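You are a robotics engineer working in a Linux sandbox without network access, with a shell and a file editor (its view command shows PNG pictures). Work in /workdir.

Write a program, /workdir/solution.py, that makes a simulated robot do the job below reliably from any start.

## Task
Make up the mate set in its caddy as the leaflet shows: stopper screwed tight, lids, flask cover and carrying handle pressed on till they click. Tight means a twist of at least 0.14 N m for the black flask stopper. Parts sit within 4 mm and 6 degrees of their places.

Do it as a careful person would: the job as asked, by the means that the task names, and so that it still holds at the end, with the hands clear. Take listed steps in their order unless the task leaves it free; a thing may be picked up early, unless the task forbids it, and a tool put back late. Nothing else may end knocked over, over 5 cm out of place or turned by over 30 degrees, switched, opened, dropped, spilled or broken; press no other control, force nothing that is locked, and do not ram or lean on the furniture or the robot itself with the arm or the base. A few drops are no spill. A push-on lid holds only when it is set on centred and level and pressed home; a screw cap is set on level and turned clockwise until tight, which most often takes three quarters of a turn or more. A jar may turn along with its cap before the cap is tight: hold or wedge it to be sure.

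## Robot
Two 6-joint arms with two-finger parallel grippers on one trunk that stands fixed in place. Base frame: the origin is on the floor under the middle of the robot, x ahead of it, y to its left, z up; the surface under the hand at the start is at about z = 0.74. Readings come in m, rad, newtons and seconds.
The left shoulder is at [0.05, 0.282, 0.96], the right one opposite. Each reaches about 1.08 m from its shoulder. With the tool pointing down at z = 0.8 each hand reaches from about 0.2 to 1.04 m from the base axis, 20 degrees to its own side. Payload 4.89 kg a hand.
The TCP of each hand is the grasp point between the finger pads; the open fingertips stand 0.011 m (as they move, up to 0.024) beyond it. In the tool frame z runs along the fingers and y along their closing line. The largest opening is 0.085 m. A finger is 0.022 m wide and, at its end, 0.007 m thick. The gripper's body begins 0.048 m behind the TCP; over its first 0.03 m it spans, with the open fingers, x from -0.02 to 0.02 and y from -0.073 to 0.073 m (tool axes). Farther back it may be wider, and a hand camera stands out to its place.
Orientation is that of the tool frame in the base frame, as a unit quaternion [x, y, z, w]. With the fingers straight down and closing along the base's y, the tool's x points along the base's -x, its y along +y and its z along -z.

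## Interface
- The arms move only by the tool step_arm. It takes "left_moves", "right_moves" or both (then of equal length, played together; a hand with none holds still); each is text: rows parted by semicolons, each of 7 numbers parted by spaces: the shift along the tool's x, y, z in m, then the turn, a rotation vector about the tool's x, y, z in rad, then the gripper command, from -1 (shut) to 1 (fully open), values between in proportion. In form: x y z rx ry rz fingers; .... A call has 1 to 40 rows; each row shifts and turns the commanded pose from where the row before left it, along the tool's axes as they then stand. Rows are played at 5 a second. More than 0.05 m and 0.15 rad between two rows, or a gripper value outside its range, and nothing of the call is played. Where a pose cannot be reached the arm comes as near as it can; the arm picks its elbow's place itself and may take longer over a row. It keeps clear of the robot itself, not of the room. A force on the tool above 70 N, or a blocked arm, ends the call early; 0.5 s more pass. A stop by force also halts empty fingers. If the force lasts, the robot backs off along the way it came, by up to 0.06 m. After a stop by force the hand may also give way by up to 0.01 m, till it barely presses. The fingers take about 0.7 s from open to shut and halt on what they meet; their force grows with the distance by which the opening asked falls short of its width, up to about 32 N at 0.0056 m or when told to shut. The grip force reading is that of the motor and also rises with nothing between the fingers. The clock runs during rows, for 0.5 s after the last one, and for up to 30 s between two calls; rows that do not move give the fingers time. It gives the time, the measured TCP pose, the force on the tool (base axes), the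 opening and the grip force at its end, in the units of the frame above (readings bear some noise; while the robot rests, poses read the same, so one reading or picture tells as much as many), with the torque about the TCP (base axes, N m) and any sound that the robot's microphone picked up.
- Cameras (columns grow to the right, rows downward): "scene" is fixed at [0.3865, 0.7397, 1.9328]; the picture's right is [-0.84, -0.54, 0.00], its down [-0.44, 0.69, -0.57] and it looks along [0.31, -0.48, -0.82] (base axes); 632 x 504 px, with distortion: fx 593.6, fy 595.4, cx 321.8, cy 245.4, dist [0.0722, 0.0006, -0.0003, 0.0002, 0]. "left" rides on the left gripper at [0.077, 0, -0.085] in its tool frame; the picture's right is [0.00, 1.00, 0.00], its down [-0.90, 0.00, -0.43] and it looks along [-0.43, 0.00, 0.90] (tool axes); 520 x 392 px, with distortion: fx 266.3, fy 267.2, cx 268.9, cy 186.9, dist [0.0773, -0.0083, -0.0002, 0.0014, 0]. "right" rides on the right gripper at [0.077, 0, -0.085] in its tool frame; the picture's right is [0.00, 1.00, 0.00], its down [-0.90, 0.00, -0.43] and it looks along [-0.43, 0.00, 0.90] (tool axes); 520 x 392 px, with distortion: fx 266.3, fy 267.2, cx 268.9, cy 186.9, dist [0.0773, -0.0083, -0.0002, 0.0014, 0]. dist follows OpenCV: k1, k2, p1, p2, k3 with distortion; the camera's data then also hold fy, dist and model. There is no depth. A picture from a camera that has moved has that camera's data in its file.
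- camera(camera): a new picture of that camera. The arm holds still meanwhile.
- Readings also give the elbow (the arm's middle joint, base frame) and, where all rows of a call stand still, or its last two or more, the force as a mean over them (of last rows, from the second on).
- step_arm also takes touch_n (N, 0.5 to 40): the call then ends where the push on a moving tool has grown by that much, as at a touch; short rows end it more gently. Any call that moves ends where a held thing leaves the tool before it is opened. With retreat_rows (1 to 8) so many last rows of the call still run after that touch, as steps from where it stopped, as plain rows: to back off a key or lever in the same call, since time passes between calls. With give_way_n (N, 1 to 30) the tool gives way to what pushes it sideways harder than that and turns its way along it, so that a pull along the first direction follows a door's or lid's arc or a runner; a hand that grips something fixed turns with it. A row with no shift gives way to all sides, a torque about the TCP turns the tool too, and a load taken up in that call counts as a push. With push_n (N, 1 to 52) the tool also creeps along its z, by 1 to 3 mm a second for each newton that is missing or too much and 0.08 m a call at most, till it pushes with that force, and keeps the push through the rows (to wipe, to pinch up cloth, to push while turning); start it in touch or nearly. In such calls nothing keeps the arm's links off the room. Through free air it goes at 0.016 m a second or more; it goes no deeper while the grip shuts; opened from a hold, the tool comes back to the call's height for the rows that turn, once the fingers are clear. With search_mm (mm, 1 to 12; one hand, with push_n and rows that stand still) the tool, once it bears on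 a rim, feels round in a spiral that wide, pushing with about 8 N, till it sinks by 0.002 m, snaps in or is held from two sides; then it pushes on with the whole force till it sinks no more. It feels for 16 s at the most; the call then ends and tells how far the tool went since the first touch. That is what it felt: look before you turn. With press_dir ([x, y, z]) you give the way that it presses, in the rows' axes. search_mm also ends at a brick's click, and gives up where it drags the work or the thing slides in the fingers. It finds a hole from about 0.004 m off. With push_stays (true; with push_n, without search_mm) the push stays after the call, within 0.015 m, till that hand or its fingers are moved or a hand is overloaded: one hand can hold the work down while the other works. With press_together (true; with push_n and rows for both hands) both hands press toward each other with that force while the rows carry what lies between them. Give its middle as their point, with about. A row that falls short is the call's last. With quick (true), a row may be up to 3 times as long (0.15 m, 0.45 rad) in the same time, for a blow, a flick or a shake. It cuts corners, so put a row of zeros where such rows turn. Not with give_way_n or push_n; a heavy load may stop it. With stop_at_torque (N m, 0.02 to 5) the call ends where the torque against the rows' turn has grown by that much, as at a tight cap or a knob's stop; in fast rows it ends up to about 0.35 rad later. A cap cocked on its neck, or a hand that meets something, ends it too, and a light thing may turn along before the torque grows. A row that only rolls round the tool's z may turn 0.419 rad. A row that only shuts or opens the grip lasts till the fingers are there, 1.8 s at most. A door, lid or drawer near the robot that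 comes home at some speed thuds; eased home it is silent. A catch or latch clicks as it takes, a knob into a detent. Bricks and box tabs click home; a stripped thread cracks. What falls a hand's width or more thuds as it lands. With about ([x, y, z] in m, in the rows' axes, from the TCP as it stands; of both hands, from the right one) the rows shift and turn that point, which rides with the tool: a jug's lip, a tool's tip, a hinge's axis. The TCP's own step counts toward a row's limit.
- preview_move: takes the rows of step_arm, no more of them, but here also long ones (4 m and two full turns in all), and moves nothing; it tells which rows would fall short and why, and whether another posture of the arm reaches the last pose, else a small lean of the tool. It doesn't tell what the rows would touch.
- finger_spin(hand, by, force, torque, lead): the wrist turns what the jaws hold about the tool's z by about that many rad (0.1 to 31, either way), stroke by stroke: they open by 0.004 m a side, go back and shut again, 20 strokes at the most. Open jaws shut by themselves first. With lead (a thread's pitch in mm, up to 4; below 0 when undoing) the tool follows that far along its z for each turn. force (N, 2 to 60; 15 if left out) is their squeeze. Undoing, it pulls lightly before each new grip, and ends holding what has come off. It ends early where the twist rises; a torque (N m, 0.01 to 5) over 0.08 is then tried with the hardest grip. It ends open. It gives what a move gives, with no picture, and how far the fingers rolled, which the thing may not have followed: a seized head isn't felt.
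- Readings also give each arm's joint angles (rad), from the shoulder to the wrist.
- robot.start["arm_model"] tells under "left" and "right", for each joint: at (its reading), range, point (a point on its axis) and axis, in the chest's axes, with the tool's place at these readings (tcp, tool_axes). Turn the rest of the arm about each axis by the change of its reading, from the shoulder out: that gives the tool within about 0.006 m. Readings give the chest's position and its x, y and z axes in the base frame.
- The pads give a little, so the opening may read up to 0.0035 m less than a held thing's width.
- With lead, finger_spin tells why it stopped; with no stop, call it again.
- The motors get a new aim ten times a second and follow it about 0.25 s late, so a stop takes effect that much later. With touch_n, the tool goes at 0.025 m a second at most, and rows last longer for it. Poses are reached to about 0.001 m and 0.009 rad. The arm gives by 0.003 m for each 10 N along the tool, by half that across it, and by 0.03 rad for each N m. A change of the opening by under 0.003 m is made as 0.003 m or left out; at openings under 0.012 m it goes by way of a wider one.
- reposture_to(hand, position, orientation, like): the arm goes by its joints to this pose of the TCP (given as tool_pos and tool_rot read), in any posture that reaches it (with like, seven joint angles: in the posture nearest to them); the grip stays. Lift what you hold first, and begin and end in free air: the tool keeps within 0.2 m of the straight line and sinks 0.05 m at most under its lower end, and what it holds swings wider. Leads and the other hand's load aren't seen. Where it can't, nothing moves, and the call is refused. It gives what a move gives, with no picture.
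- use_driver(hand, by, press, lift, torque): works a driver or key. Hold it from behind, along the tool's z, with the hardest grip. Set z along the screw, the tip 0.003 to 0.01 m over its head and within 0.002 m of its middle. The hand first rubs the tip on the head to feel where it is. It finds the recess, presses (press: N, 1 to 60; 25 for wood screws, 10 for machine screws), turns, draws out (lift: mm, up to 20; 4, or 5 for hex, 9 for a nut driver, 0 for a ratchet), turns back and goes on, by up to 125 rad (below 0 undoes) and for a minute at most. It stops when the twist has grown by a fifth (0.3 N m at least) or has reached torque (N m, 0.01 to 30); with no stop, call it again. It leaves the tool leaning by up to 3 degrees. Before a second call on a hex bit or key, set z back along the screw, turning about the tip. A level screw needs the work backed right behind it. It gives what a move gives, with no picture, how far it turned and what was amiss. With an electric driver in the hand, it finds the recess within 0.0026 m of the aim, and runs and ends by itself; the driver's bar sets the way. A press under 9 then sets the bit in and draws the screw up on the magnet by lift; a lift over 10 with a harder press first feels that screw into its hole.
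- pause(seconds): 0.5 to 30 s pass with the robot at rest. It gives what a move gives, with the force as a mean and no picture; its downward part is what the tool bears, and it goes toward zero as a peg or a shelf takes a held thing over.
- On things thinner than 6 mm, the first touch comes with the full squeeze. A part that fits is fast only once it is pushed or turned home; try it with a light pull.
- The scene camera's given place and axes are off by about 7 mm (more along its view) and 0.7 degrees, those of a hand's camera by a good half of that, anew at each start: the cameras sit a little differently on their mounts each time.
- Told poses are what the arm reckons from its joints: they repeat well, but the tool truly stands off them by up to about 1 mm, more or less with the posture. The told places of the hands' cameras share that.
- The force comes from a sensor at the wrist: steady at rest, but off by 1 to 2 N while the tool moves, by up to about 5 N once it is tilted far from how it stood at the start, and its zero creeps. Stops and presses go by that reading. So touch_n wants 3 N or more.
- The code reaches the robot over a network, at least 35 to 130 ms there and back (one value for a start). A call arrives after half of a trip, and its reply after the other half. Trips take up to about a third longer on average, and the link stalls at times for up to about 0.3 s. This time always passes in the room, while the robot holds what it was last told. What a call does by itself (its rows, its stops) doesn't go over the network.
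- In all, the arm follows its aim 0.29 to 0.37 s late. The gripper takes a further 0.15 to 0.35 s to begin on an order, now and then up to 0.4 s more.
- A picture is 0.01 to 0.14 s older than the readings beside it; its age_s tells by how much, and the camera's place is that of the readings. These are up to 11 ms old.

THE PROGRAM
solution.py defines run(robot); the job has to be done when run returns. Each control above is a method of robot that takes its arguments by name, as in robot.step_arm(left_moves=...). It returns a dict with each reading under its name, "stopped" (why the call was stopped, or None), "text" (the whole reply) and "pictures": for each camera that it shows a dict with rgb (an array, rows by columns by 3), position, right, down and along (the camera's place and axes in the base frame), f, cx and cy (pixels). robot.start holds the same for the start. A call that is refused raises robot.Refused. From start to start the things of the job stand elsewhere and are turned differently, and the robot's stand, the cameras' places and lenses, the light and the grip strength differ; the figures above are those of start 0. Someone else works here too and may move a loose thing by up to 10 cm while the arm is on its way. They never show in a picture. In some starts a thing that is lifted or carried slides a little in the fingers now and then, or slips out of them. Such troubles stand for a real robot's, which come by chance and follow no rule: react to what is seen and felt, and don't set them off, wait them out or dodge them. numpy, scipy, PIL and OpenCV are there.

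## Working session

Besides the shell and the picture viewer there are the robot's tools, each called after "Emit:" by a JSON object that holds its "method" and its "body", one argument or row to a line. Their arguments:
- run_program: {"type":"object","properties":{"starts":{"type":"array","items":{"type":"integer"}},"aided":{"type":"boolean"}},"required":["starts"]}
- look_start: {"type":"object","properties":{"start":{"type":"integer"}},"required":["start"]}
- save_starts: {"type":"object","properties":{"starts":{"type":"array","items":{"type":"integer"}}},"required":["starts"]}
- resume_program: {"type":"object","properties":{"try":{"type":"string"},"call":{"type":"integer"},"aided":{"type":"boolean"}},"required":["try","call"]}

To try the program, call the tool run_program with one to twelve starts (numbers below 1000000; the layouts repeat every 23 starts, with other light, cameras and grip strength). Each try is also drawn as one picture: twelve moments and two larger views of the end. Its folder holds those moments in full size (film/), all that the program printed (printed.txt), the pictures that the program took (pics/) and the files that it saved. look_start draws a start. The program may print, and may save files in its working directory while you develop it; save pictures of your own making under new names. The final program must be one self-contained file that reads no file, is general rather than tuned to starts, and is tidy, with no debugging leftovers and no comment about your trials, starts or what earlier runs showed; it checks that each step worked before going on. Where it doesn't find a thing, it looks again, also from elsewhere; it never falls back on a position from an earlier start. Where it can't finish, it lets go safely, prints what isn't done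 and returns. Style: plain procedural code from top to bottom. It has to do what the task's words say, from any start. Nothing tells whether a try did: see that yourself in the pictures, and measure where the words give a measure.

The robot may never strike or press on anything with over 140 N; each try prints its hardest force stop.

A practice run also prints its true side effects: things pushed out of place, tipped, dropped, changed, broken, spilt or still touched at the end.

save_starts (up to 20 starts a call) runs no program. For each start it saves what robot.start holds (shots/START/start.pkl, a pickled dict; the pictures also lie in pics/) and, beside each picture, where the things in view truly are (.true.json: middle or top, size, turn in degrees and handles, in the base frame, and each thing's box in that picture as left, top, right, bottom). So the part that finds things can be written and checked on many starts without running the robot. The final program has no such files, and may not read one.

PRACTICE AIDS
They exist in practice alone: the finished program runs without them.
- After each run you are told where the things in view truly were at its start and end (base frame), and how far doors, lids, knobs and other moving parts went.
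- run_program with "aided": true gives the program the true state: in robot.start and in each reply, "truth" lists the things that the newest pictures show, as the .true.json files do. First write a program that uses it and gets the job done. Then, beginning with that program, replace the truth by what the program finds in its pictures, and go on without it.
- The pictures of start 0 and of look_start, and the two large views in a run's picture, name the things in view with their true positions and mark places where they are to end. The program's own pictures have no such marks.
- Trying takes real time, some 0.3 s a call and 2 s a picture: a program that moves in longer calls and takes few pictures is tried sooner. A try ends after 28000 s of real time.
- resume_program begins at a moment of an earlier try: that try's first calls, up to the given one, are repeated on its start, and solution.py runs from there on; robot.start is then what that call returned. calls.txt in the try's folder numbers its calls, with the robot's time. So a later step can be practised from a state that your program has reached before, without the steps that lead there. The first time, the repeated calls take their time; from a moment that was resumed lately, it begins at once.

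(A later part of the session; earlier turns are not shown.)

```bash
cd /workdir; ls dev; wc -l dev/p*.py dev/devtail.py; cat dev/build.py; cat dev/devtail.py
```

```text
all3.sh
allplan.sh
base.py
build.py
calib0.py
devtail.py
e_go.py
e_probe.py
e_screw.py
e_survey.py
e_tw.py
ed1.py
ed2.py
ed3.py
ed4.py
ed5.py
ed6.py
ed7.py
ed8.py
fit1.pkl
fit1.py
fit1b.pkl
fit1b.py
fit2.py
fit3.pkl
fit3.py
lab.py
lg.sh
mos.py
p1_geom.py
p2_shape.py
p3_parts.py
p4_arm.py
p5_see.py
p6_find.py
p7_track.py
p8_plan.py
p9_job.py
pic.py
pk.py
refine.py
shapefit.py
st.py
state.pkl
sub.py
surveys
t_survey.py
tr.sh
x1.pkl
x1.py
x10.py
x11.py
x12.py
x13.py
x2.py
x20.py
x21.py
x22.py
x23.py
x24.py
x25.py
x26.py
x27.py
x28.py
x29.py
x3.py
x30.py
x31.py
x32.py
x33.py
x34.py
x35.py
x36.py
x37.py
x38.py
x4.py
x40.py
x41.py
x42.py
x43.py
x44.py
x45.py
x46.py
x47.py
x48.py
x49.py
x5.py
x50.py
x51.py
x52.py
x53.py
x54.py
x55.py
x6.pkl
x6.py
x7.py
x8.py
x9.py
    87 dev/p1_geom.py
   133 dev/p2_shape.py
    87 dev/p3_parts.py
   258 dev/p4_arm.py
   249 dev/p5_see.py
   232 dev/p6_find.py
   247 dev/p7_track.py
   237 dev/p8_plan.py
   464 dev/p9_job.py
    15 dev/pic.py
    17 dev/pk.py
   199 dev/devtail.py
  2225 total
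# build.py dev [resume_state [entry_file]] | final
import sys,glob,re
src=''.join(open(f).read() for f in sorted(glob.glob('/workdir/dev/p[0-9]*_*.py')))
if sys.argv[1]=='final':
    src=''.join(l for l in src.splitlines(True) if not l.rstrip().endswith('# DEV'))
else:
    src+=open('/workdir/dev/devtail.py').read()+'\nRESUME = %r\nENTRY = finish\n'%(sys.argv[2] if len(sys.argv)>2 else None)
    if len(sys.argv)>3: src+=open(sys.argv[3]).read()
compile(src,'solution.py','exec')
open('/workdir/solution.py','w').write(src); print(len(src.splitlines()),'lines')


# ================================================================ DEV
import pickle, sys, time, traceback, copy, os
np.set_printoptions(precision=1, suppress=True, linewidth=200)
DEV = dict(calls=0, file=None, t=0, pics=0, robot=None, truth=None)


def log(*a):
    text = ' '.join('%.1f' % v if isinstance(v, float) else str(v) for v in a)
    if DEV['file']:
        DEV['file'].write(text + '\n'); DEV['file'].flush()
    else:
        print(text)


def dev_state():
    return dict(world=dict(world), packed=dict(packed), arms={h: {k: v for k, v in a.items() if k != 'view'} for h, a in arms.items()},
                extra={k: copy.deepcopy(globals()[k]) for k in globals().get('DEV_EXTRA', ())}, calls=DEV['calls'])


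def dev_checkpoint(label):
    log('==== %s call %d t %.0f' % (label, DEV['calls'], DEV['t']))
    if DEV['file']:
        pickle.dump(dev_state(), open('state_%d.pkl' % DEV['calls'], 'wb'))


def dev_verdict(what, name, A, B, v, axes=STILL):
    c = MODELS[name]['centre']
    d = axes[:3, :3].T @ (apply(B, c) - apply(A, c)) * 1000
    r = np.degrees(axes[:3, :3].T @ Rotation.from_matrix(B[:3, :3] @ A[:3, :3].T).as_rotvec())
    log('  %s %s' % (what, name), d, r, 'n%d e%.0f w%.0f c%.0f' % (v['count'], v['edges'] * 100, v['weakest'] * 100, v['colour'] * 100))


def dev_plan(p):
    t, l = world[p['name']] @ p['take'], p['leave'] @ p['grip']
    log('plan', p['name'], p['hand'], 'pitch %.0f lean %.0f/%.0f roll %.0f/%.0f open %.0f/%.0f room %.1f/%.1f' % (
        np.degrees(angle(p['grip'][:3, 2], -Z)), np.degrees(angle(t[:3, 2], -Z)), np.degrees(angle(l[:3, 2], -Z)),
        np.degrees(joints(p['hand'], t)[5]), np.degrees(joints(p['hand'], l)[5]), p['opening'] * 1000, p['parting'] * 1000,
        p['room'][0] * 1000, p['room'][1] * 1000), 'to', p['leave'][:3, 3] * 1000)


def dev_report(views):
    for hand in HANDS:
        log('mount', hand, difference(CAMERA, arms[hand]['camera']) * 1000)
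    for name in FIXTURES + LOOSE:
        if name not in world:
            things = DEV['truth']['things'] if isinstance(DEV['truth'], dict) else DEV['truth']
            log(name, 'MISSING', [(t['centre'], t['tilt']) for t in things or () if SHORTS.get(t['name']) == name.rstrip(' 123')]); continue
        T = world[name]; c = apply(T, MODELS[name]['centre']); v = judge(best_views(views, c, 4), name, T)
        log(' ', name, c * 1000, 'y%.0f T%.0f' % (np.degrees(heading(T)), np.degrees(angle(T[:3, 2], Z))),
            'n%d e%.0f w%.0f c%.0f' % (v['count'], v['edges'] * 100, v['weakest'] * 100, v['colour'] * 100), dev_true(name, T))


def dev_truth(name):
    T = world[name]; c = apply(T, MODELS[name]['centre']); C = world['caddy']
    things = DEV['truth']['things'] if isinstance(DEV['truth'], dict) else DEV['truth']
    if not things:
        return
    mine = [t for t in things if SHORTS.get(t['name']) == name.rstrip(' 123')]
    if not mine:
        return
    t = min(mine, key=lambda t: np.linalg.norm(t['centre'] - c))
    k = [t for t in things if t['name'] == 'mate caddy']
    if k:
        C = flat(*k[0]['centre'][:2], 0.74, np.radians(k[0]['yaw'])) @ pose([0, 0.0105, 0])
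    log('  TRUTH', t['name'], apply(inverse(C), t['centre']) * 1000, 'T', t['tilt'], 'ftz', t.get('foot_top_z'), 'est-true', (c - t['centre']) * 1000)


DEV_EXTRA = ('done',)
SHORTS = {'carrying handle':'handle','mate caddy':'caddy','caddy divider':'divider','slim blue flask':'flask','small wooden mate':'mate','steel mate straw':'straw','straw brush':'brush','green yerba tin':'green tin','red sugar tin':'red tin','white pourer':'pourer','black flask stopper':'stopper','steel flask cover':'cover','green tin lid':'green lid','red tin lid':'red lid'}


def dev_true(name, T):
    c = apply(T, MODELS[name]['centre'])
    things = DEV['truth']['things'] if isinstance(DEV['truth'], dict) else DEV['truth']
    mine = [t for t in things or () if SHORTS.get(t['name']) == name.rstrip(' 123')]
    if mine:
        t = min(mine, key=lambda t: np.linalg.norm(t['centre'] - c))
        return 'est-true %s T%.0f/%d' % ((c - t['centre']) * 1000, np.degrees(angle(T[:3, 2], Z)), t['tilt'])
    return ''


def dev_held(hand, T):
    text = dev_true(arms[hand]['held'], T)
    if text: log('     held', text)


def dev_rest(name):
    log('     rest', name, apply(world[name], MODELS[name]['centre']) * 1000, dev_true(name, world[name]))


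def dev_truth_host(name):
    text = dev_true(name, world[name])
    if text: log('     host', name, text)


def dev_twist():
    things = DEV['truth']['things'] if isinstance(DEV['truth'], dict) else DEV['truth']
    log('   truth', [(t['name'][-7:], t['yaw'], t.get('foot_top_z')) for t in things or () if ('flask' in t['name'] and 'cover' not in t['name'])])


def dev_arm_drop(name):
    """Practice: decides whether the part that was just gripped will be let fall, and when."""
    rng = DEV.setdefault('rng', np.random.default_rng(int(world['left board'][1, 3] * 1e7) % 100000))
    DEV['drop'] = None
    if name not in DEV.setdefault('tried', set()) and rng.uniform() < DROPS.get(name.rstrip(' 123'), DROPS.get('*', 0)):
        DEV['drop'] = DEV['t'] + rng.uniform(1.2, 4.7)
    DEV['tried'].add(name)


def dev_drop(kw):
    hand = 'left' if 'left_moves' in kw else 'right'
    if not DEV.get('drop') or not arms[hand]['held'] or len(kw) > 1:
        return False
    rows = kw[hand + '_moves'].split('; ')
    k = max(int((DEV['drop'] - DEV['t'] - 1.0 * (len(rows) > 5)) / 0.2), 0)
    if k >= len(rows):
        return False
    wide = min(2 * (arms[hand]['span'] + 0.012) / WIDEST - 1, 1)
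    rows = (rows + ['0 0 0 0 0 0 -1'] * 4)[:min(k + 4, 40)]
    kw[hand + '_moves'] = '; '.join(r if i < k else r.rsplit(' ', 1)[0] + ' %.3f' % wide for i, r in enumerate(rows))
    log('DROP', arms[hand]['held'], 'row', k)
    DEV['drop'] = None
    return True


def dev_give_up(name, count, trouble):
    """Practice: skips a part that cannot be recovered, with all that goes on it."""
    if DROPS and count > 3 and name not in ('caddy', 'set'):
        log('GIVEUP', name, trouble)
        pickle.dump(dev_state(), open('giveup_%d.pkl' % DEV['calls'], 'wb'))
        done.update([name] + [part for part in STEPS if STEPS[part][0] == name])


class Spy:
    def __init__(self, robot):
        self.robot, self.start, self.Refused = robot, robot.start, robot.Refused
        self.tape = open('tape.pkl', 'wb')
        self.save('start', {}, robot.start)

    def save(self, name, kw, reply):
        r = dict(reply)
        r['pictures'] = {c: dict(p, rgb=cv2.imencode('.png', p['rgb'])[1]) for c, p in (reply.get('pictures') or {}).items()} if name in ('camera', 'start') else {}
        pickle.dump((DEV['calls'], name, kw, r, dev_state() if name == 'camera' else None), self.tape); self.tape.flush()

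    def __getattr__(self, name):
        def call(**kw):
            DEV['calls'] += 1
            dropped = name == 'step_arm' and dev_drop(kw)
            try:
                reply = getattr(self.robot, name)(**kw)
                if dropped:
                    reply = dict(reply, stopped='the held thing left the tool')
            except self.robot.Refused as e:
                log('#%d REFUSED' % DEV['calls'], name, str(e)); raise
            self.save(name, kw, reply)
            DEV['t'] = reply.get('t', DEV['t'])
            if name == 'camera':
                log('#%d pic %s' % (DEV['calls'], kw['camera']))
                DEV['truth'] = reply.get('truth')
                return reply
            hand = kw.get('hand') or ('left' if 'left_moves' in kw else 'right')
            opts = {k: v for k, v in kw.items() if not k.endswith('_moves') and k not in ('press_dir', 'hand')}
            extra = [l for l in reply['text'].split('\n') if l and not l.startswith(('left_', 'right_', 't:', 'chest', 'truth')) and 'joints allow' not in l and not l.startswith(('hardest press', 'stops so far'))]
            extra = [l.split('; the commanded')[0].replace('the force on the tool changed by as much as was asked', 'touch').replace('stopped in row', 'stop').replace(' (left hand)', '').replace(' (right hand)', '') for l in extra]
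            if opts or extra or reply['stopped']:
                log('#%d t%.0f %s %s' % (DEV['calls'], DEV['t'], name[:4], hand[0]), opts, 'F', np.array(reply[hand + '_force']),
                    'M', np.array(reply[hand + '_moment']) * 100, 'w%.1f' % (reply[hand + '_gripper_width'] * 1000), ' | '.join(extra)[:400])
            return reply
        return call


real_run = run


def run(robot):
    DEV['file'] = open('log.txt', 'w')
    t0 = time.process_time()
    try:
        if RESUME:
            S = pickle.load(open(RESUME, 'rb'))
            world.update(S['world']); packed.update(S['packed']); arms.update(S['arms']); DEV['calls'] = S['calls']
            for k, v in S['extra'].items():
                globals()[k].clear(); (globals()[k].update if isinstance(v, (dict, set)) else globals()[k].extend)(v)
            for a in arms.values():
                a.setdefault('clicked', False)
            spy = Spy(robot)
            if 'left_tool_pos' in robot.start:
                note_readings(robot.start, HANDS)
            for h in HANDS:
                look(spy, h)
            ENTRY(spy)
        else:
            real_run(Spy(robot))
    except Exception:
        log(traceback.format_exc()); print(traceback.format_exc()[-500:])
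    log('END t %.0f cpu %.0f' % (DEV['t'], time.process_time() - t0))
    print('t %.0f cpu %.0f packed %d troubles %d' % (DEV['t'], time.process_time() - t0, len(packed), open('log.txt').read().count('TROUBLE')))
```

```bash
cd /workdir/dev; sed -i 's/^DEV = dict(calls=0/DROPS = {}\nDEV = dict(calls=0/' devtail.py; cat allplan.sh; (sh allplan.sh > /tmp/allplan.out 2>&1 &) ; cat p9_job.py
```

```text
export OMP_NUM_THREADS=1 OPENBLAS_NUM_THREADS=1; cd /workdir/dev
(python x11.py 23 70 71 49 27 51 75 30 54 55 79 > /tmp/o1 2>&1 & python x11.py 80 35 13 60 84 16 63 18 88 89 44 45 > /tmp/o2 2>&1; wait); cat /tmp/o1 /tmp/o2


# ---------------------------------------------------------------- handling

PECKS = [(0, 0), (0, 1), (0, -1), (1.3, 0), (-1.3, 0), (1.4, 1.8), (-1.4, -1.8), (1.4, -1.8), (-1.4, 1.8), (2.8, 0), (-2.8, 0),
         (0, 3), (0, -3)]


def let_go(robot, hand, opening):
    """Opens the fingers and draws them back."""
    arm = arms[hand]
    if arm['held']:
        world[arm['held']], arm['held'] = arm['at'] @ arm['hold'], None
    set_fingers(robot, hand, opening)
    glide(robot, hand, arm['at'] @ pose(-Z * STANDOFF), 0.02)


def feel_ground(robot, hand, width):
    """Feels for the ground with the open fingers, and stands so that they will just clear it when shut to that width."""
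    arm = arms[hand]
    start, advance = arm['at'], fingertip(width) - fingertip(arm['width'])
    touched = glide(robot, hand, start @ pose(Z * (advance + 0.006)), 0.002, touch_n=4)
    log('ground', bool(touched), (difference(start, arm['at'])[2] - advance) * 1000)  # DEV
    glide(robot, hand, arm['at'] @ pose(-Z * (advance + 0.0006)) if touched else start)


def close_on(robot, hand, name, tool, width, opening):
    """Comes to a grip (a tool pose in the thing's axes), looking on the way, and shuts the fingers there."""
    arm = arms[hand]
    set_fingers(robot, hand, opening)
    travel(robot, hand, world[name] @ tool @ pose(-Z * STANDOFF))
    views = [look(robot, hand)]
    expect(name, views)
    glide(robot, hand, world[name] @ tool @ pose(-Z * (STANDOFF - 0.01)))
    if not glide(robot, hand, world[name] @ tool, touch_n=6) and confirm(name, views + [look(robot, hand)]):
        if name in RACKS and headroom(name, world[name]).max() < 0.025:
            feel_ground(robot, hand, width)
        set_fingers(robot, hand, 0)
        log('width', arm['width'] * 1000, width * 1000)  # DEV
        if abs(arm['width'] - width) < 0.004:
            return
    let_go(robot, hand, opening)
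    raise Trouble('the fingers did not get hold of the %s' % name)


def take(robot, plan):
    """Grips a thing as planned and lifts it."""
    hand, name = plan['hand'], plan['name']
    arm = arms[hand]
    dev_plan(plan)  # DEV
    park(robot, other(hand))
    failed_grips.append((name, plan['grip']))
    close_on(robot, hand, name, plan['take'], plan['width'], plan['opening'])
    off = difference(world.pop(name) @ plan['take'], arm['at'])
    log('grip off', off * 1000)  # DEV
    arm.update(held=name, hold=inverse(plan['grip'] @ nudge(off * [1, 0, 1, 0, 1, 0])), span=plan['width'])
    dev_arm_drop(name)  # DEV
    glide(robot, hand, pose(Z * LIFT) @ arm['at'], 0.02)
    confirm_load(hand, [look(robot, hand)])
    failed_grips.pop()


def stance_at(hand, goal):
    """The twin of the goal at which the held thing is best left, and the opening with which to leave it; or None."""
    arm = arms[hand]
    _, room, tool, opening = best_stance(hand, arm['held'], goal, inverse(arm['hold']), arm['span'])
    return (tool @ arm['hold'], opening) if room > -0.001 else None


def above(hand, seat):
    """How high the held thing stands over its seat."""
    return (arms[hand]['at'] @ arms[hand]['hold'])[2, 3] - seat[2, 3]


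def review_load(robot, hand):
    """Looks whether the held thing has moved in the fingers; a doubtful look changes nothing."""
    with contextlib.suppress(Trouble):
        confirm_load(hand, [look(robot, hand)])


def put_aside(robot, hand, goals=()):
    """Sets the held thing down on the table: at one of the goals, at another resting place, or else just as it hangs."""
    arm, name = arms[hand], arms[hand]['held']
    park(robot, other(hand))
    now = arm['at'] @ arm['hold']
    for goal in [*goals, *resting_poses(name, now), *free_poses(name, pose(axes=now[:3, :3]), now[:3, 3], 6)]:
        goal, opening = stance_at(hand, goal) or (None, None)
        if opening and route(hand, pose(Z * 0.03) @ goal @ inverse(arm['hold'])):
            break
    else:
        raise Trouble('there is no place to set the %s down' % name)
    travel(robot, hand, pose(Z * 0.03) @ goal @ inverse(arm['hold']))
    review_load(robot, hand)
    glide(robot, hand, pose(Z * 0.025) @ goal @ inverse(arm['hold']))
    glide(robot, hand, pose(-Z * 0.008) @ goal @ inverse(arm['hold']), 0.003, touch_n=5)
    log('down', above(hand, goal) * 1000)  # DEV
    let_go(robot, hand, opening)
    world[name] = pose(-Z * headroom(name, goal).min()) @ goal
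    if not confirm(name, [look(robot, hand)]):
        inspect(robot, name)


def vantage(hand, hover, seat, host):
    """A tool pose near hover from which the camera sees most of the host round the seat, past the load."""
    shifts = [compass(a) * out + Z * up for up in (0, 0.03, 0.07) for out in (0.035, 0.06) for a in circle(8)]
    tools = np.array([pose(shift) @ hover for shift in shifts if seat[0, 3] + shift[0] > table_edge() + 0.045])
    gaps, merits = clearance(hand, tools, arms[hand]['width'], load_of(hand)), []
    for T, gap in zip(tools, gaps):
        view = taken_from(arms[hand]['view'], T)
        points = edge_marks(view, MODELS[host], world[host], {**world, **view['loads']})[0]
        near = np.exp(-0.5 * (np.linalg.norm(points - seat[:3, 3], axis=1) / 0.06) ** 2)
        merits.append((near / np.linalg.norm(points - camera_of(view)[:3, 3], axis=1)).sum() * np.clip(gap / 0.012, -1, 1))
    return tools[np.argmax(merits)]


def press(robot, hand, force, rows=5):
    down = (arms[hand]['at'][:3, :3].T @ -Z).tolist()
    play(robot, hand, [np.zeros(6)] * rows, push_n=force, press_dir=down)


def feel_in(robot, hand, seat):
    """Lowers the held part onto its seat and pecks round where it meets a rim.

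    If it does not go in, or meets nothing where its seat should be, it is raised again.
    """
    arm, name = arms[hand], arms[hand]['held']
    entry, caught = np.array(STEPS[name][2:4]) * MM
    height = entry + 0.003
    for x, y in PECKS:
        aim = seat @ pose([x * MM, y * MM, 0]) @ inverse(arm['hold'])
        glide(robot, hand, pose(Z * (height + 0.003)) @ aim)
        glide(robot, hand, pose(-Z * 0.005) @ aim, 0.003, touch_n=5)
        if above(hand, seat) > caught and x == y == 0:
            review_load(robot, hand)
        height = above(hand, seat)
        log('touch', (x, y), height * 1000, difference(seat, arm['at'] @ arm['hold']) * 1000)  # DEV
        if height < -0.004:
            break
        if height < caught:
            return
    glide(robot, hand, pose(Z * (entry + 0.02 - height)) @ arm['at'], 0.02)
    raise Trouble('the %s does not go in' % name)


def line_up(robot, hand, seat, watched):
    """Carries the held part over its seat, looks at both, and returns the seat as it truly stands.

    If watched, the other hand does the looking. It also does where the hand cannot see the foot of its load.
    """
    arm, name = arms[hand], arms[hand]['held']
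    host, entry = STEPS[name][0], STEPS[name][2] * MM
    local, hover = inverse(world[host]) @ seat, pose(Z * (entry + 0.02)) @ seat @ inverse(arm['hold'])
    watched = watched or name == 'handle' or angle(hover[:3, 2], -Z) > 1.2
    watched = watched or DEV.get('watch')  # DEV
    park(robot, other(hand))
    travel(robot, hand, hover if watched else vantage(hand, hover, seat, host))
    views = look_round(robot, other(hand), name, arm['at'] @ arm['hold']) if watched else [look(robot, hand)]
    confirm_load(hand, views)
    if host != 'caddy':
        confirm('caddy', views)
    expect(host, views)
    seat = world[host] @ local
    park(robot, other(hand))
    travel(robot, hand, pose(Z * (entry + 0.02)) @ seat @ inverse(arm['hold']))
    if not watched:
        glide(robot, hand, pose(Z * (entry + 0.012)) @ seat @ inverse(arm['hold']))
        confirm_load(hand, [look(robot, hand)])
    dev_truth_host(host)  # DEV
    return seat


def insert(robot, hand, watched):
    """Feels the held part in, presses it home, lets go and looks again."""
    arm, name = arms[hand], arms[hand]['held']
    host, at, _, _, _, forces = STEPS[name]
    seat, opening = stance_at(hand, seat_of(name)) or (None, None)
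    if seat is None:
        raise Trouble('the %s cannot be put in as it is held' % name)
    seat = line_up(robot, hand, seat, watched)
    arm['clicked'] = False
    feel_in(robot, hand, seat)
    for force in forces:
        if not arm['clicked']:
            press(robot, hand, force)
            log('pressed', force, above(hand, seat) * 1000)  # DEV
    if arm['clicked'] if name in CLICKING else name in SNUG and abs(above(hand, seat)) < 0.0022:
        done.add(name)
    let_go(robot, hand, opening)
    world[name], packed[name] = seat, (host, pose(np.array(at) * MM))
    if name != 'stopper':
        check_seated(name, look(robot, hand))


def true_up(robot, top, vessel):
    """Where a vessel stands off the middle of its cell, lifts it a little by its top part and sets it there."""
    for _ in range(2):
        shift = (seat_of(vessel) - world[top])[:3, 3] * [1, 1, 0]
        log('off centre', shift[:2] * 1000)  # DEV
        plan = np.linalg.norm(shift) > 0.0022 and plan_move(top, world[top], [world[top]], 30)
        if not plan:
            return
        hand = plan['hand']
        park(robot, other(hand))
        close_on(robot, hand, top, plan['take'], plan['width'], plan['opening'])
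        goal = pose(shift) @ world[top] @ plan['take']
        glide(robot, hand, pose(Z * 0.004) @ arms[hand]['at'], 0.002)
        glide(robot, hand, pose(Z * 0.004) @ goal, 0.002)
        glide(robot, hand, goal, 0.002, touch_n=6)
        let_go(robot, hand, plan['opening'])
        world[top] = pose(shift) @ world[top]
        check_seated(top, look(robot, hand))


def press_from_above(robot, name):
    """Presses a part with the tips of the shut fingers, till it clicks or is level with its seat."""
    top = facing(Z * (MODELS[name]['hull'][:, 2].max() + 0.012 + fingertip(0)), 0)
    stances = {hand: best_stance(hand, name, levelled(name, world[name]), top, 0) for hand in HANDS}
    hand = max(HANDS, key=lambda hand: stances[hand][0])
    arm, (_, room, tool, _) = arms[hand], stances[hand]
    if room < 0.002:
        raise Trouble('there is no way to press on the %s' % name)
    park(robot, other(hand))
    set_fingers(robot, hand, 0)
    travel(robot, hand, pose(Z * 0.03) @ tool)
    arm['clicked'] = False
    glide(robot, hand, pose(-Z * 0.02) @ tool, 0.005, touch_n=5)
    press(robot, hand, 32, 10)
    height = arm['at'][2, 3] - tool[2, 3] + 0.012
    log('pressed from above', height * 1000)  # DEV
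    if arm['clicked'] or name in SNUG and height < 0.003:
        done.add(name)
    glide(robot, hand, pose(Z * STANDOFF) @ arm['at'], 0.02)
    set_fingers(robot, hand, WIDEST)
    check_seated(name, look(robot, hand))
    if name not in done:
        raise Trouble('the %s does not go home' % name)


def turn_stopper(robot, hand, top, span):
    """Turns the stopper in strokes of that span from the pose top, till it is snug, and then on in small steps.

    From stroke to stroke the hand yields to what pushes it sideways, and so finds the stopper's axis.
    """
    arm, snug = arms[hand], False
    for _ in range(int(20 / span) + 3):
        set_fingers(robot, hand, 0)
        if abs(arm['width'] - 0.04) > 0.004:
            del packed['stopper']
            raise Trouble('the fingers did not get hold of the stopper')
        if snug:
            for _ in range(12):
                play(robot, hand, [np.r_[0, 0, 0, 0, 0, 0.07]] + [np.zeros(6)] * 2)
                log('twist', arm['twist'] * 100)  # DEV
                if arm['twist'] > 2.5 * TIGHT:
                    break
            if arm['twist'] > 1.5 * TIGHT:
                return
        rolls = [] if snug else [np.r_[0, 0, 0, 0, 0, span / 30]] * 30
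        snug = bool(rolls and play(robot, hand, rolls, push_n=5, stop_at_torque=TIGHT)['stopped']) or arm['twist'] > TIGHT
        top = pose(arm['force'] * [0.2 * MM, 0.2 * MM, 0]) @ top
        set_fingers(robot, hand, 0.056)
        play(robot, hand, steps_along(sweep(hand, arm['at'], top, 0.047)))
    raise Trouble('the stopper does not get tight')


def screw_tight(robot):
    """One hand holds the flask while the other screws the stopper in."""
    helper, tool, stroke = plan_screwing()
    worker, flask = other(helper), world['flask']
    log('screw', helper, tool[:3, 3] * 1000, tool[:3, 2] * 100, len(stroke))  # DEV
    park(robot, worker)
    close_on(robot, helper, 'flask', inverse(flask) @ tool, 0.0552, 0.075)
    world['flask'] = flask
    try:
        set_fingers(robot, worker, 0.056)
        travel(robot, worker, stroke[0] @ pose(-Z * STANDOFF))
        expect('flask', [look(robot, worker)])
        dev_truth_host('flask')  # DEV
        top = pose((world['flask'] - flask)[:3, 3] * [1, 1, 0]) @ stroke[0]
        glide(robot, worker, top @ pose(-Z * 0.03))
        if glide(robot, worker, top, touch_n=6):
            del packed['stopper']
            raise Trouble('the fingers met something at the stopper')
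        turn_stopper(robot, worker, top, (len(stroke) - 1) * np.pi / 12)
        packed['stopper'] = ('flask', pose(Z * 0.129))
        world['stopper'] = world['flask'] @ packed['stopper'][1]
    finally:
        let_go(robot, worker, 0.056)
        look(robot, worker)  # DEV
        dev_twist()  # DEV
        park(robot, worker)
        let_go(robot, helper, 0.075)


# ---------------------------------------------------------------- the job

TIGHT = 0.14
CLICKING = ('red lid', 'green lid', 'cover', 'handle')
SNUG = (*DIVIDERS, *POURERS)
TOPS = {'mate': 'mate', 'red lid': 'red tin', 'green lid': 'green tin', 'cover': 'flask'}
STEPS = {   # part: what it goes on and where; heights over that at which it enters and is surely in (mm); steepest grip; pushes
    'divider 1': ('caddy', (-68, 0, 8), 38, 30, 30, [14]),
    'divider 2': ('caddy', (0, 0, 8), 38, 30, 30, [14]),
    'divider 3': ('caddy', (68, 0, 8), 38, 30, 30, [14]),
    'green tin': ('caddy', (-34, 0, 8), 66, 6, 60, [6]),
    'red tin': ('caddy', (34, 0, 8), 66, 6, 60, [6]),
    'mate': ('caddy', (102, 0, 8), 66, 6, 60, [6]),
    'flask': ('caddy', (-102, 0, 8), 66, 6, 60, [6]),
    'stopper': ('flask', (0, 0, 134.5), 8, 3, 30, []),
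    'pourer 1': ('green tin', (0, 0, 69), 7, 4, 20, [18]),
    'pourer 2': ('red tin', (0, 0, 69), 7, 4, 20, [18]),
    'red lid': ('red tin', (0, 0, 64.5), 31, 6, 20, [12, 18, 24]),
    'green lid': ('green tin', (0, 0, 64.5), 31, 6, 20, [12, 18, 24]),
    'cover': ('flask', (0, 0, 126), 31, 6, 20, [12, 18, 24]),
    'straw': ('caddy', (-68, -50, 6), 50, 15, 40, [5]),
    'brush': ('caddy', (68, -50, 6), 50, 15, 40, [5]),
    'handle': ('caddy', (0, 0, 18), 28, 20, 20, [12, 18, 24])}


def holder(name):
    return next((hand for hand in HANDS if arms[hand]['held'] == name), None)


def seat_of(name):
    return world[STEPS[name][0]] @ pose(np.array(STEPS[name][1]) * MM)


def seated(name):
    """Whether a part rests at its seat, as far as can be seen."""
    if name not in world:
        return False
    shift = apply(world[name], MODELS[name]['centre']) - apply(seat_of(name), MODELS[name]['centre'])
    return np.hypot(*shift[:2]) < (0.009 if name in SLENDER else 0.0055) and abs(shift[2]) < 0.008 and angle(world[name][:3, 2], Z) < 0.2


def check_seated(name, view):
    confirm('caddy', [view])
    if not confirm(name, [view]) or not seated(name):
        if name not in done:
            del packed[name]
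        raise Trouble('the %s does not sit in its place' % name)


def undone():
    return [name for name in ('caddy', *STEPS) if name not in done]


def fetch(robot, name, mishaps):
    """Takes a part so that it can be put in; first changes its attitude or clears a neighbour away if need be."""
    for _ in range(6):
        world[name] = levelled(name, world[name])
        if name not in RACKS and (mishaps or name == 'stopper') or angle(world[name][:3, 2], Z) > (0.1 if name in RACKS else 0.001):
            inspect(robot, name)
        plan = plan_fetch(name) or plan_clearing(name, plan_fetch)
        if not plan:
            failed_grips.clear()
            break
        take(robot, plan)
        if 'direct' in plan:
            return
        put_aside(robot, plan['hand'], [plan['goal']])
    raise Trouble('there is no way to grip the %s' % name)


def make_room(robot):
    """While the caddy is still empty, brings in what would be out of reach behind it later."""
    for name in boxed_in():
        plan = plan_aside(name) or plan_clearing(name, plan_aside)
        if plan:
            take(robot, plan)
            put_aside(robot, plan['hand'], [plan['goal']])


def place_caddy(robot, mishaps):
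    """Sets the caddy where both hands can work on it."""
    if not holder('caddy'):
        fetch(robot, 'caddy', mishaps)
    put_aside(robot, holder('caddy'))


def pack(robot, name, mishaps):
    """Puts one part in its place and makes it fast. One that will not go home is set on anew."""
    if holder(name) and (mishaps % 2 == 0 and name not in RACKS or not stance_at(holder(name), seat_of(name))):
        put_aside(robot, holder(name))
    if not packed and not holder(name):
        make_room(robot)
    if not seated(name) or name in packed and name != 'stopper' and mishaps in (2, 4):
        packed.pop(name, None)
        if not holder(name):
            fetch(robot, name, mishaps)
        insert(robot, holder(name), mishaps % 2 == 1 or mishaps > 0 and name in RACKS)
    packed.setdefault(name, (STEPS[name][0], pose(np.array(STEPS[name][1]) * MM)))
    if name == 'stopper':
        screw_tight(robot)
    elif name in CLICKING + SNUG and name not in done:
        press_from_above(robot, name)
    done.add(name)
    if name in TOPS:
        true_up(robot, name, TOPS[name])
    dev_truth(name)  # DEV


def recover(robot, number):
    """After a mishap: feels whether the loads are still there, and looks at the whole table again."""
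    for hand in HANDS:
        name, arms[hand]['held'] = arms[hand]['held'], None
        if name:
            set_fingers(robot, hand, 0)
            arms[hand]['held'] = name if arms[hand]['width'] > 0.003 else None
        glide(robot, hand, raised(hand, arms[hand]['at'], min(arms[hand]['at'][2, 3] + 0.05, 1.1)), 0.02)
    look_again(robot, number)


def work(robot):
    """Takes the steps in their order. After a mishap it looks round and tries again; at the end it looks round once more."""
    mishaps, shaken, checked = collections.Counter(), False, False
    while True:
        name = (undone() + ['set'])[0]
        if name == 'set' and checked:
            return
        try:
            if shaken or name == 'set':
                recover(robot, mishaps[name] // 2 + (name in missing() and mishaps[name] == 0))
                shaken, checked = False, name == 'set'
                continue
            dev_checkpoint(name)  # DEV
            for hand in HANDS:
                if arms[hand]['held'] not in (None, name):
                    put_aside(robot, hand)
            if name in missing():
                raise Trouble('the %s is not to be seen' % name)
            if name == 'caddy':
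                place_caddy(robot, mishaps[name])
            else:
                pack(robot, name, mishaps[name])
            done.add(name)
        except (Trouble, robot.Refused) as trouble:
            log('TROUBLE', trouble)  # DEV
            mishaps[name], shaken = mishaps[name] + 1, True
            dev_give_up(name, mishaps[name], trouble)  # DEV
            if mishaps[name] > 6:
                raise Trouble(trouble)


def run(robot):
    for hand, side in zip(HANDS, BOTH):
        arms[hand] = dict(side=side, base=np.array(robot.start['chest position']) + [0.06, 0.42 * side, 0], grip=1.0,
                          offset=np.zeros(3), held=None, hold=None, clicked=False, camera=CAMERA, white=np.full(3, 160.0))
    note_readings(robot.start, HANDS)
    learn_room(robot)
    finish(robot)


def finish(robot):
    try:
        work(robot)
    except Trouble as trouble:
        print('Stopped: %s.' % trouble)
    for hand in HANDS:
        with contextlib.suppress(Trouble, robot.Refused):
            if arms[hand]['held']:
                put_aside(robot, hand)
            park(robot, hand)
    print('Not done: %s.' % ', '.join(undone()) if undone() else 'The set is made up.')
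```

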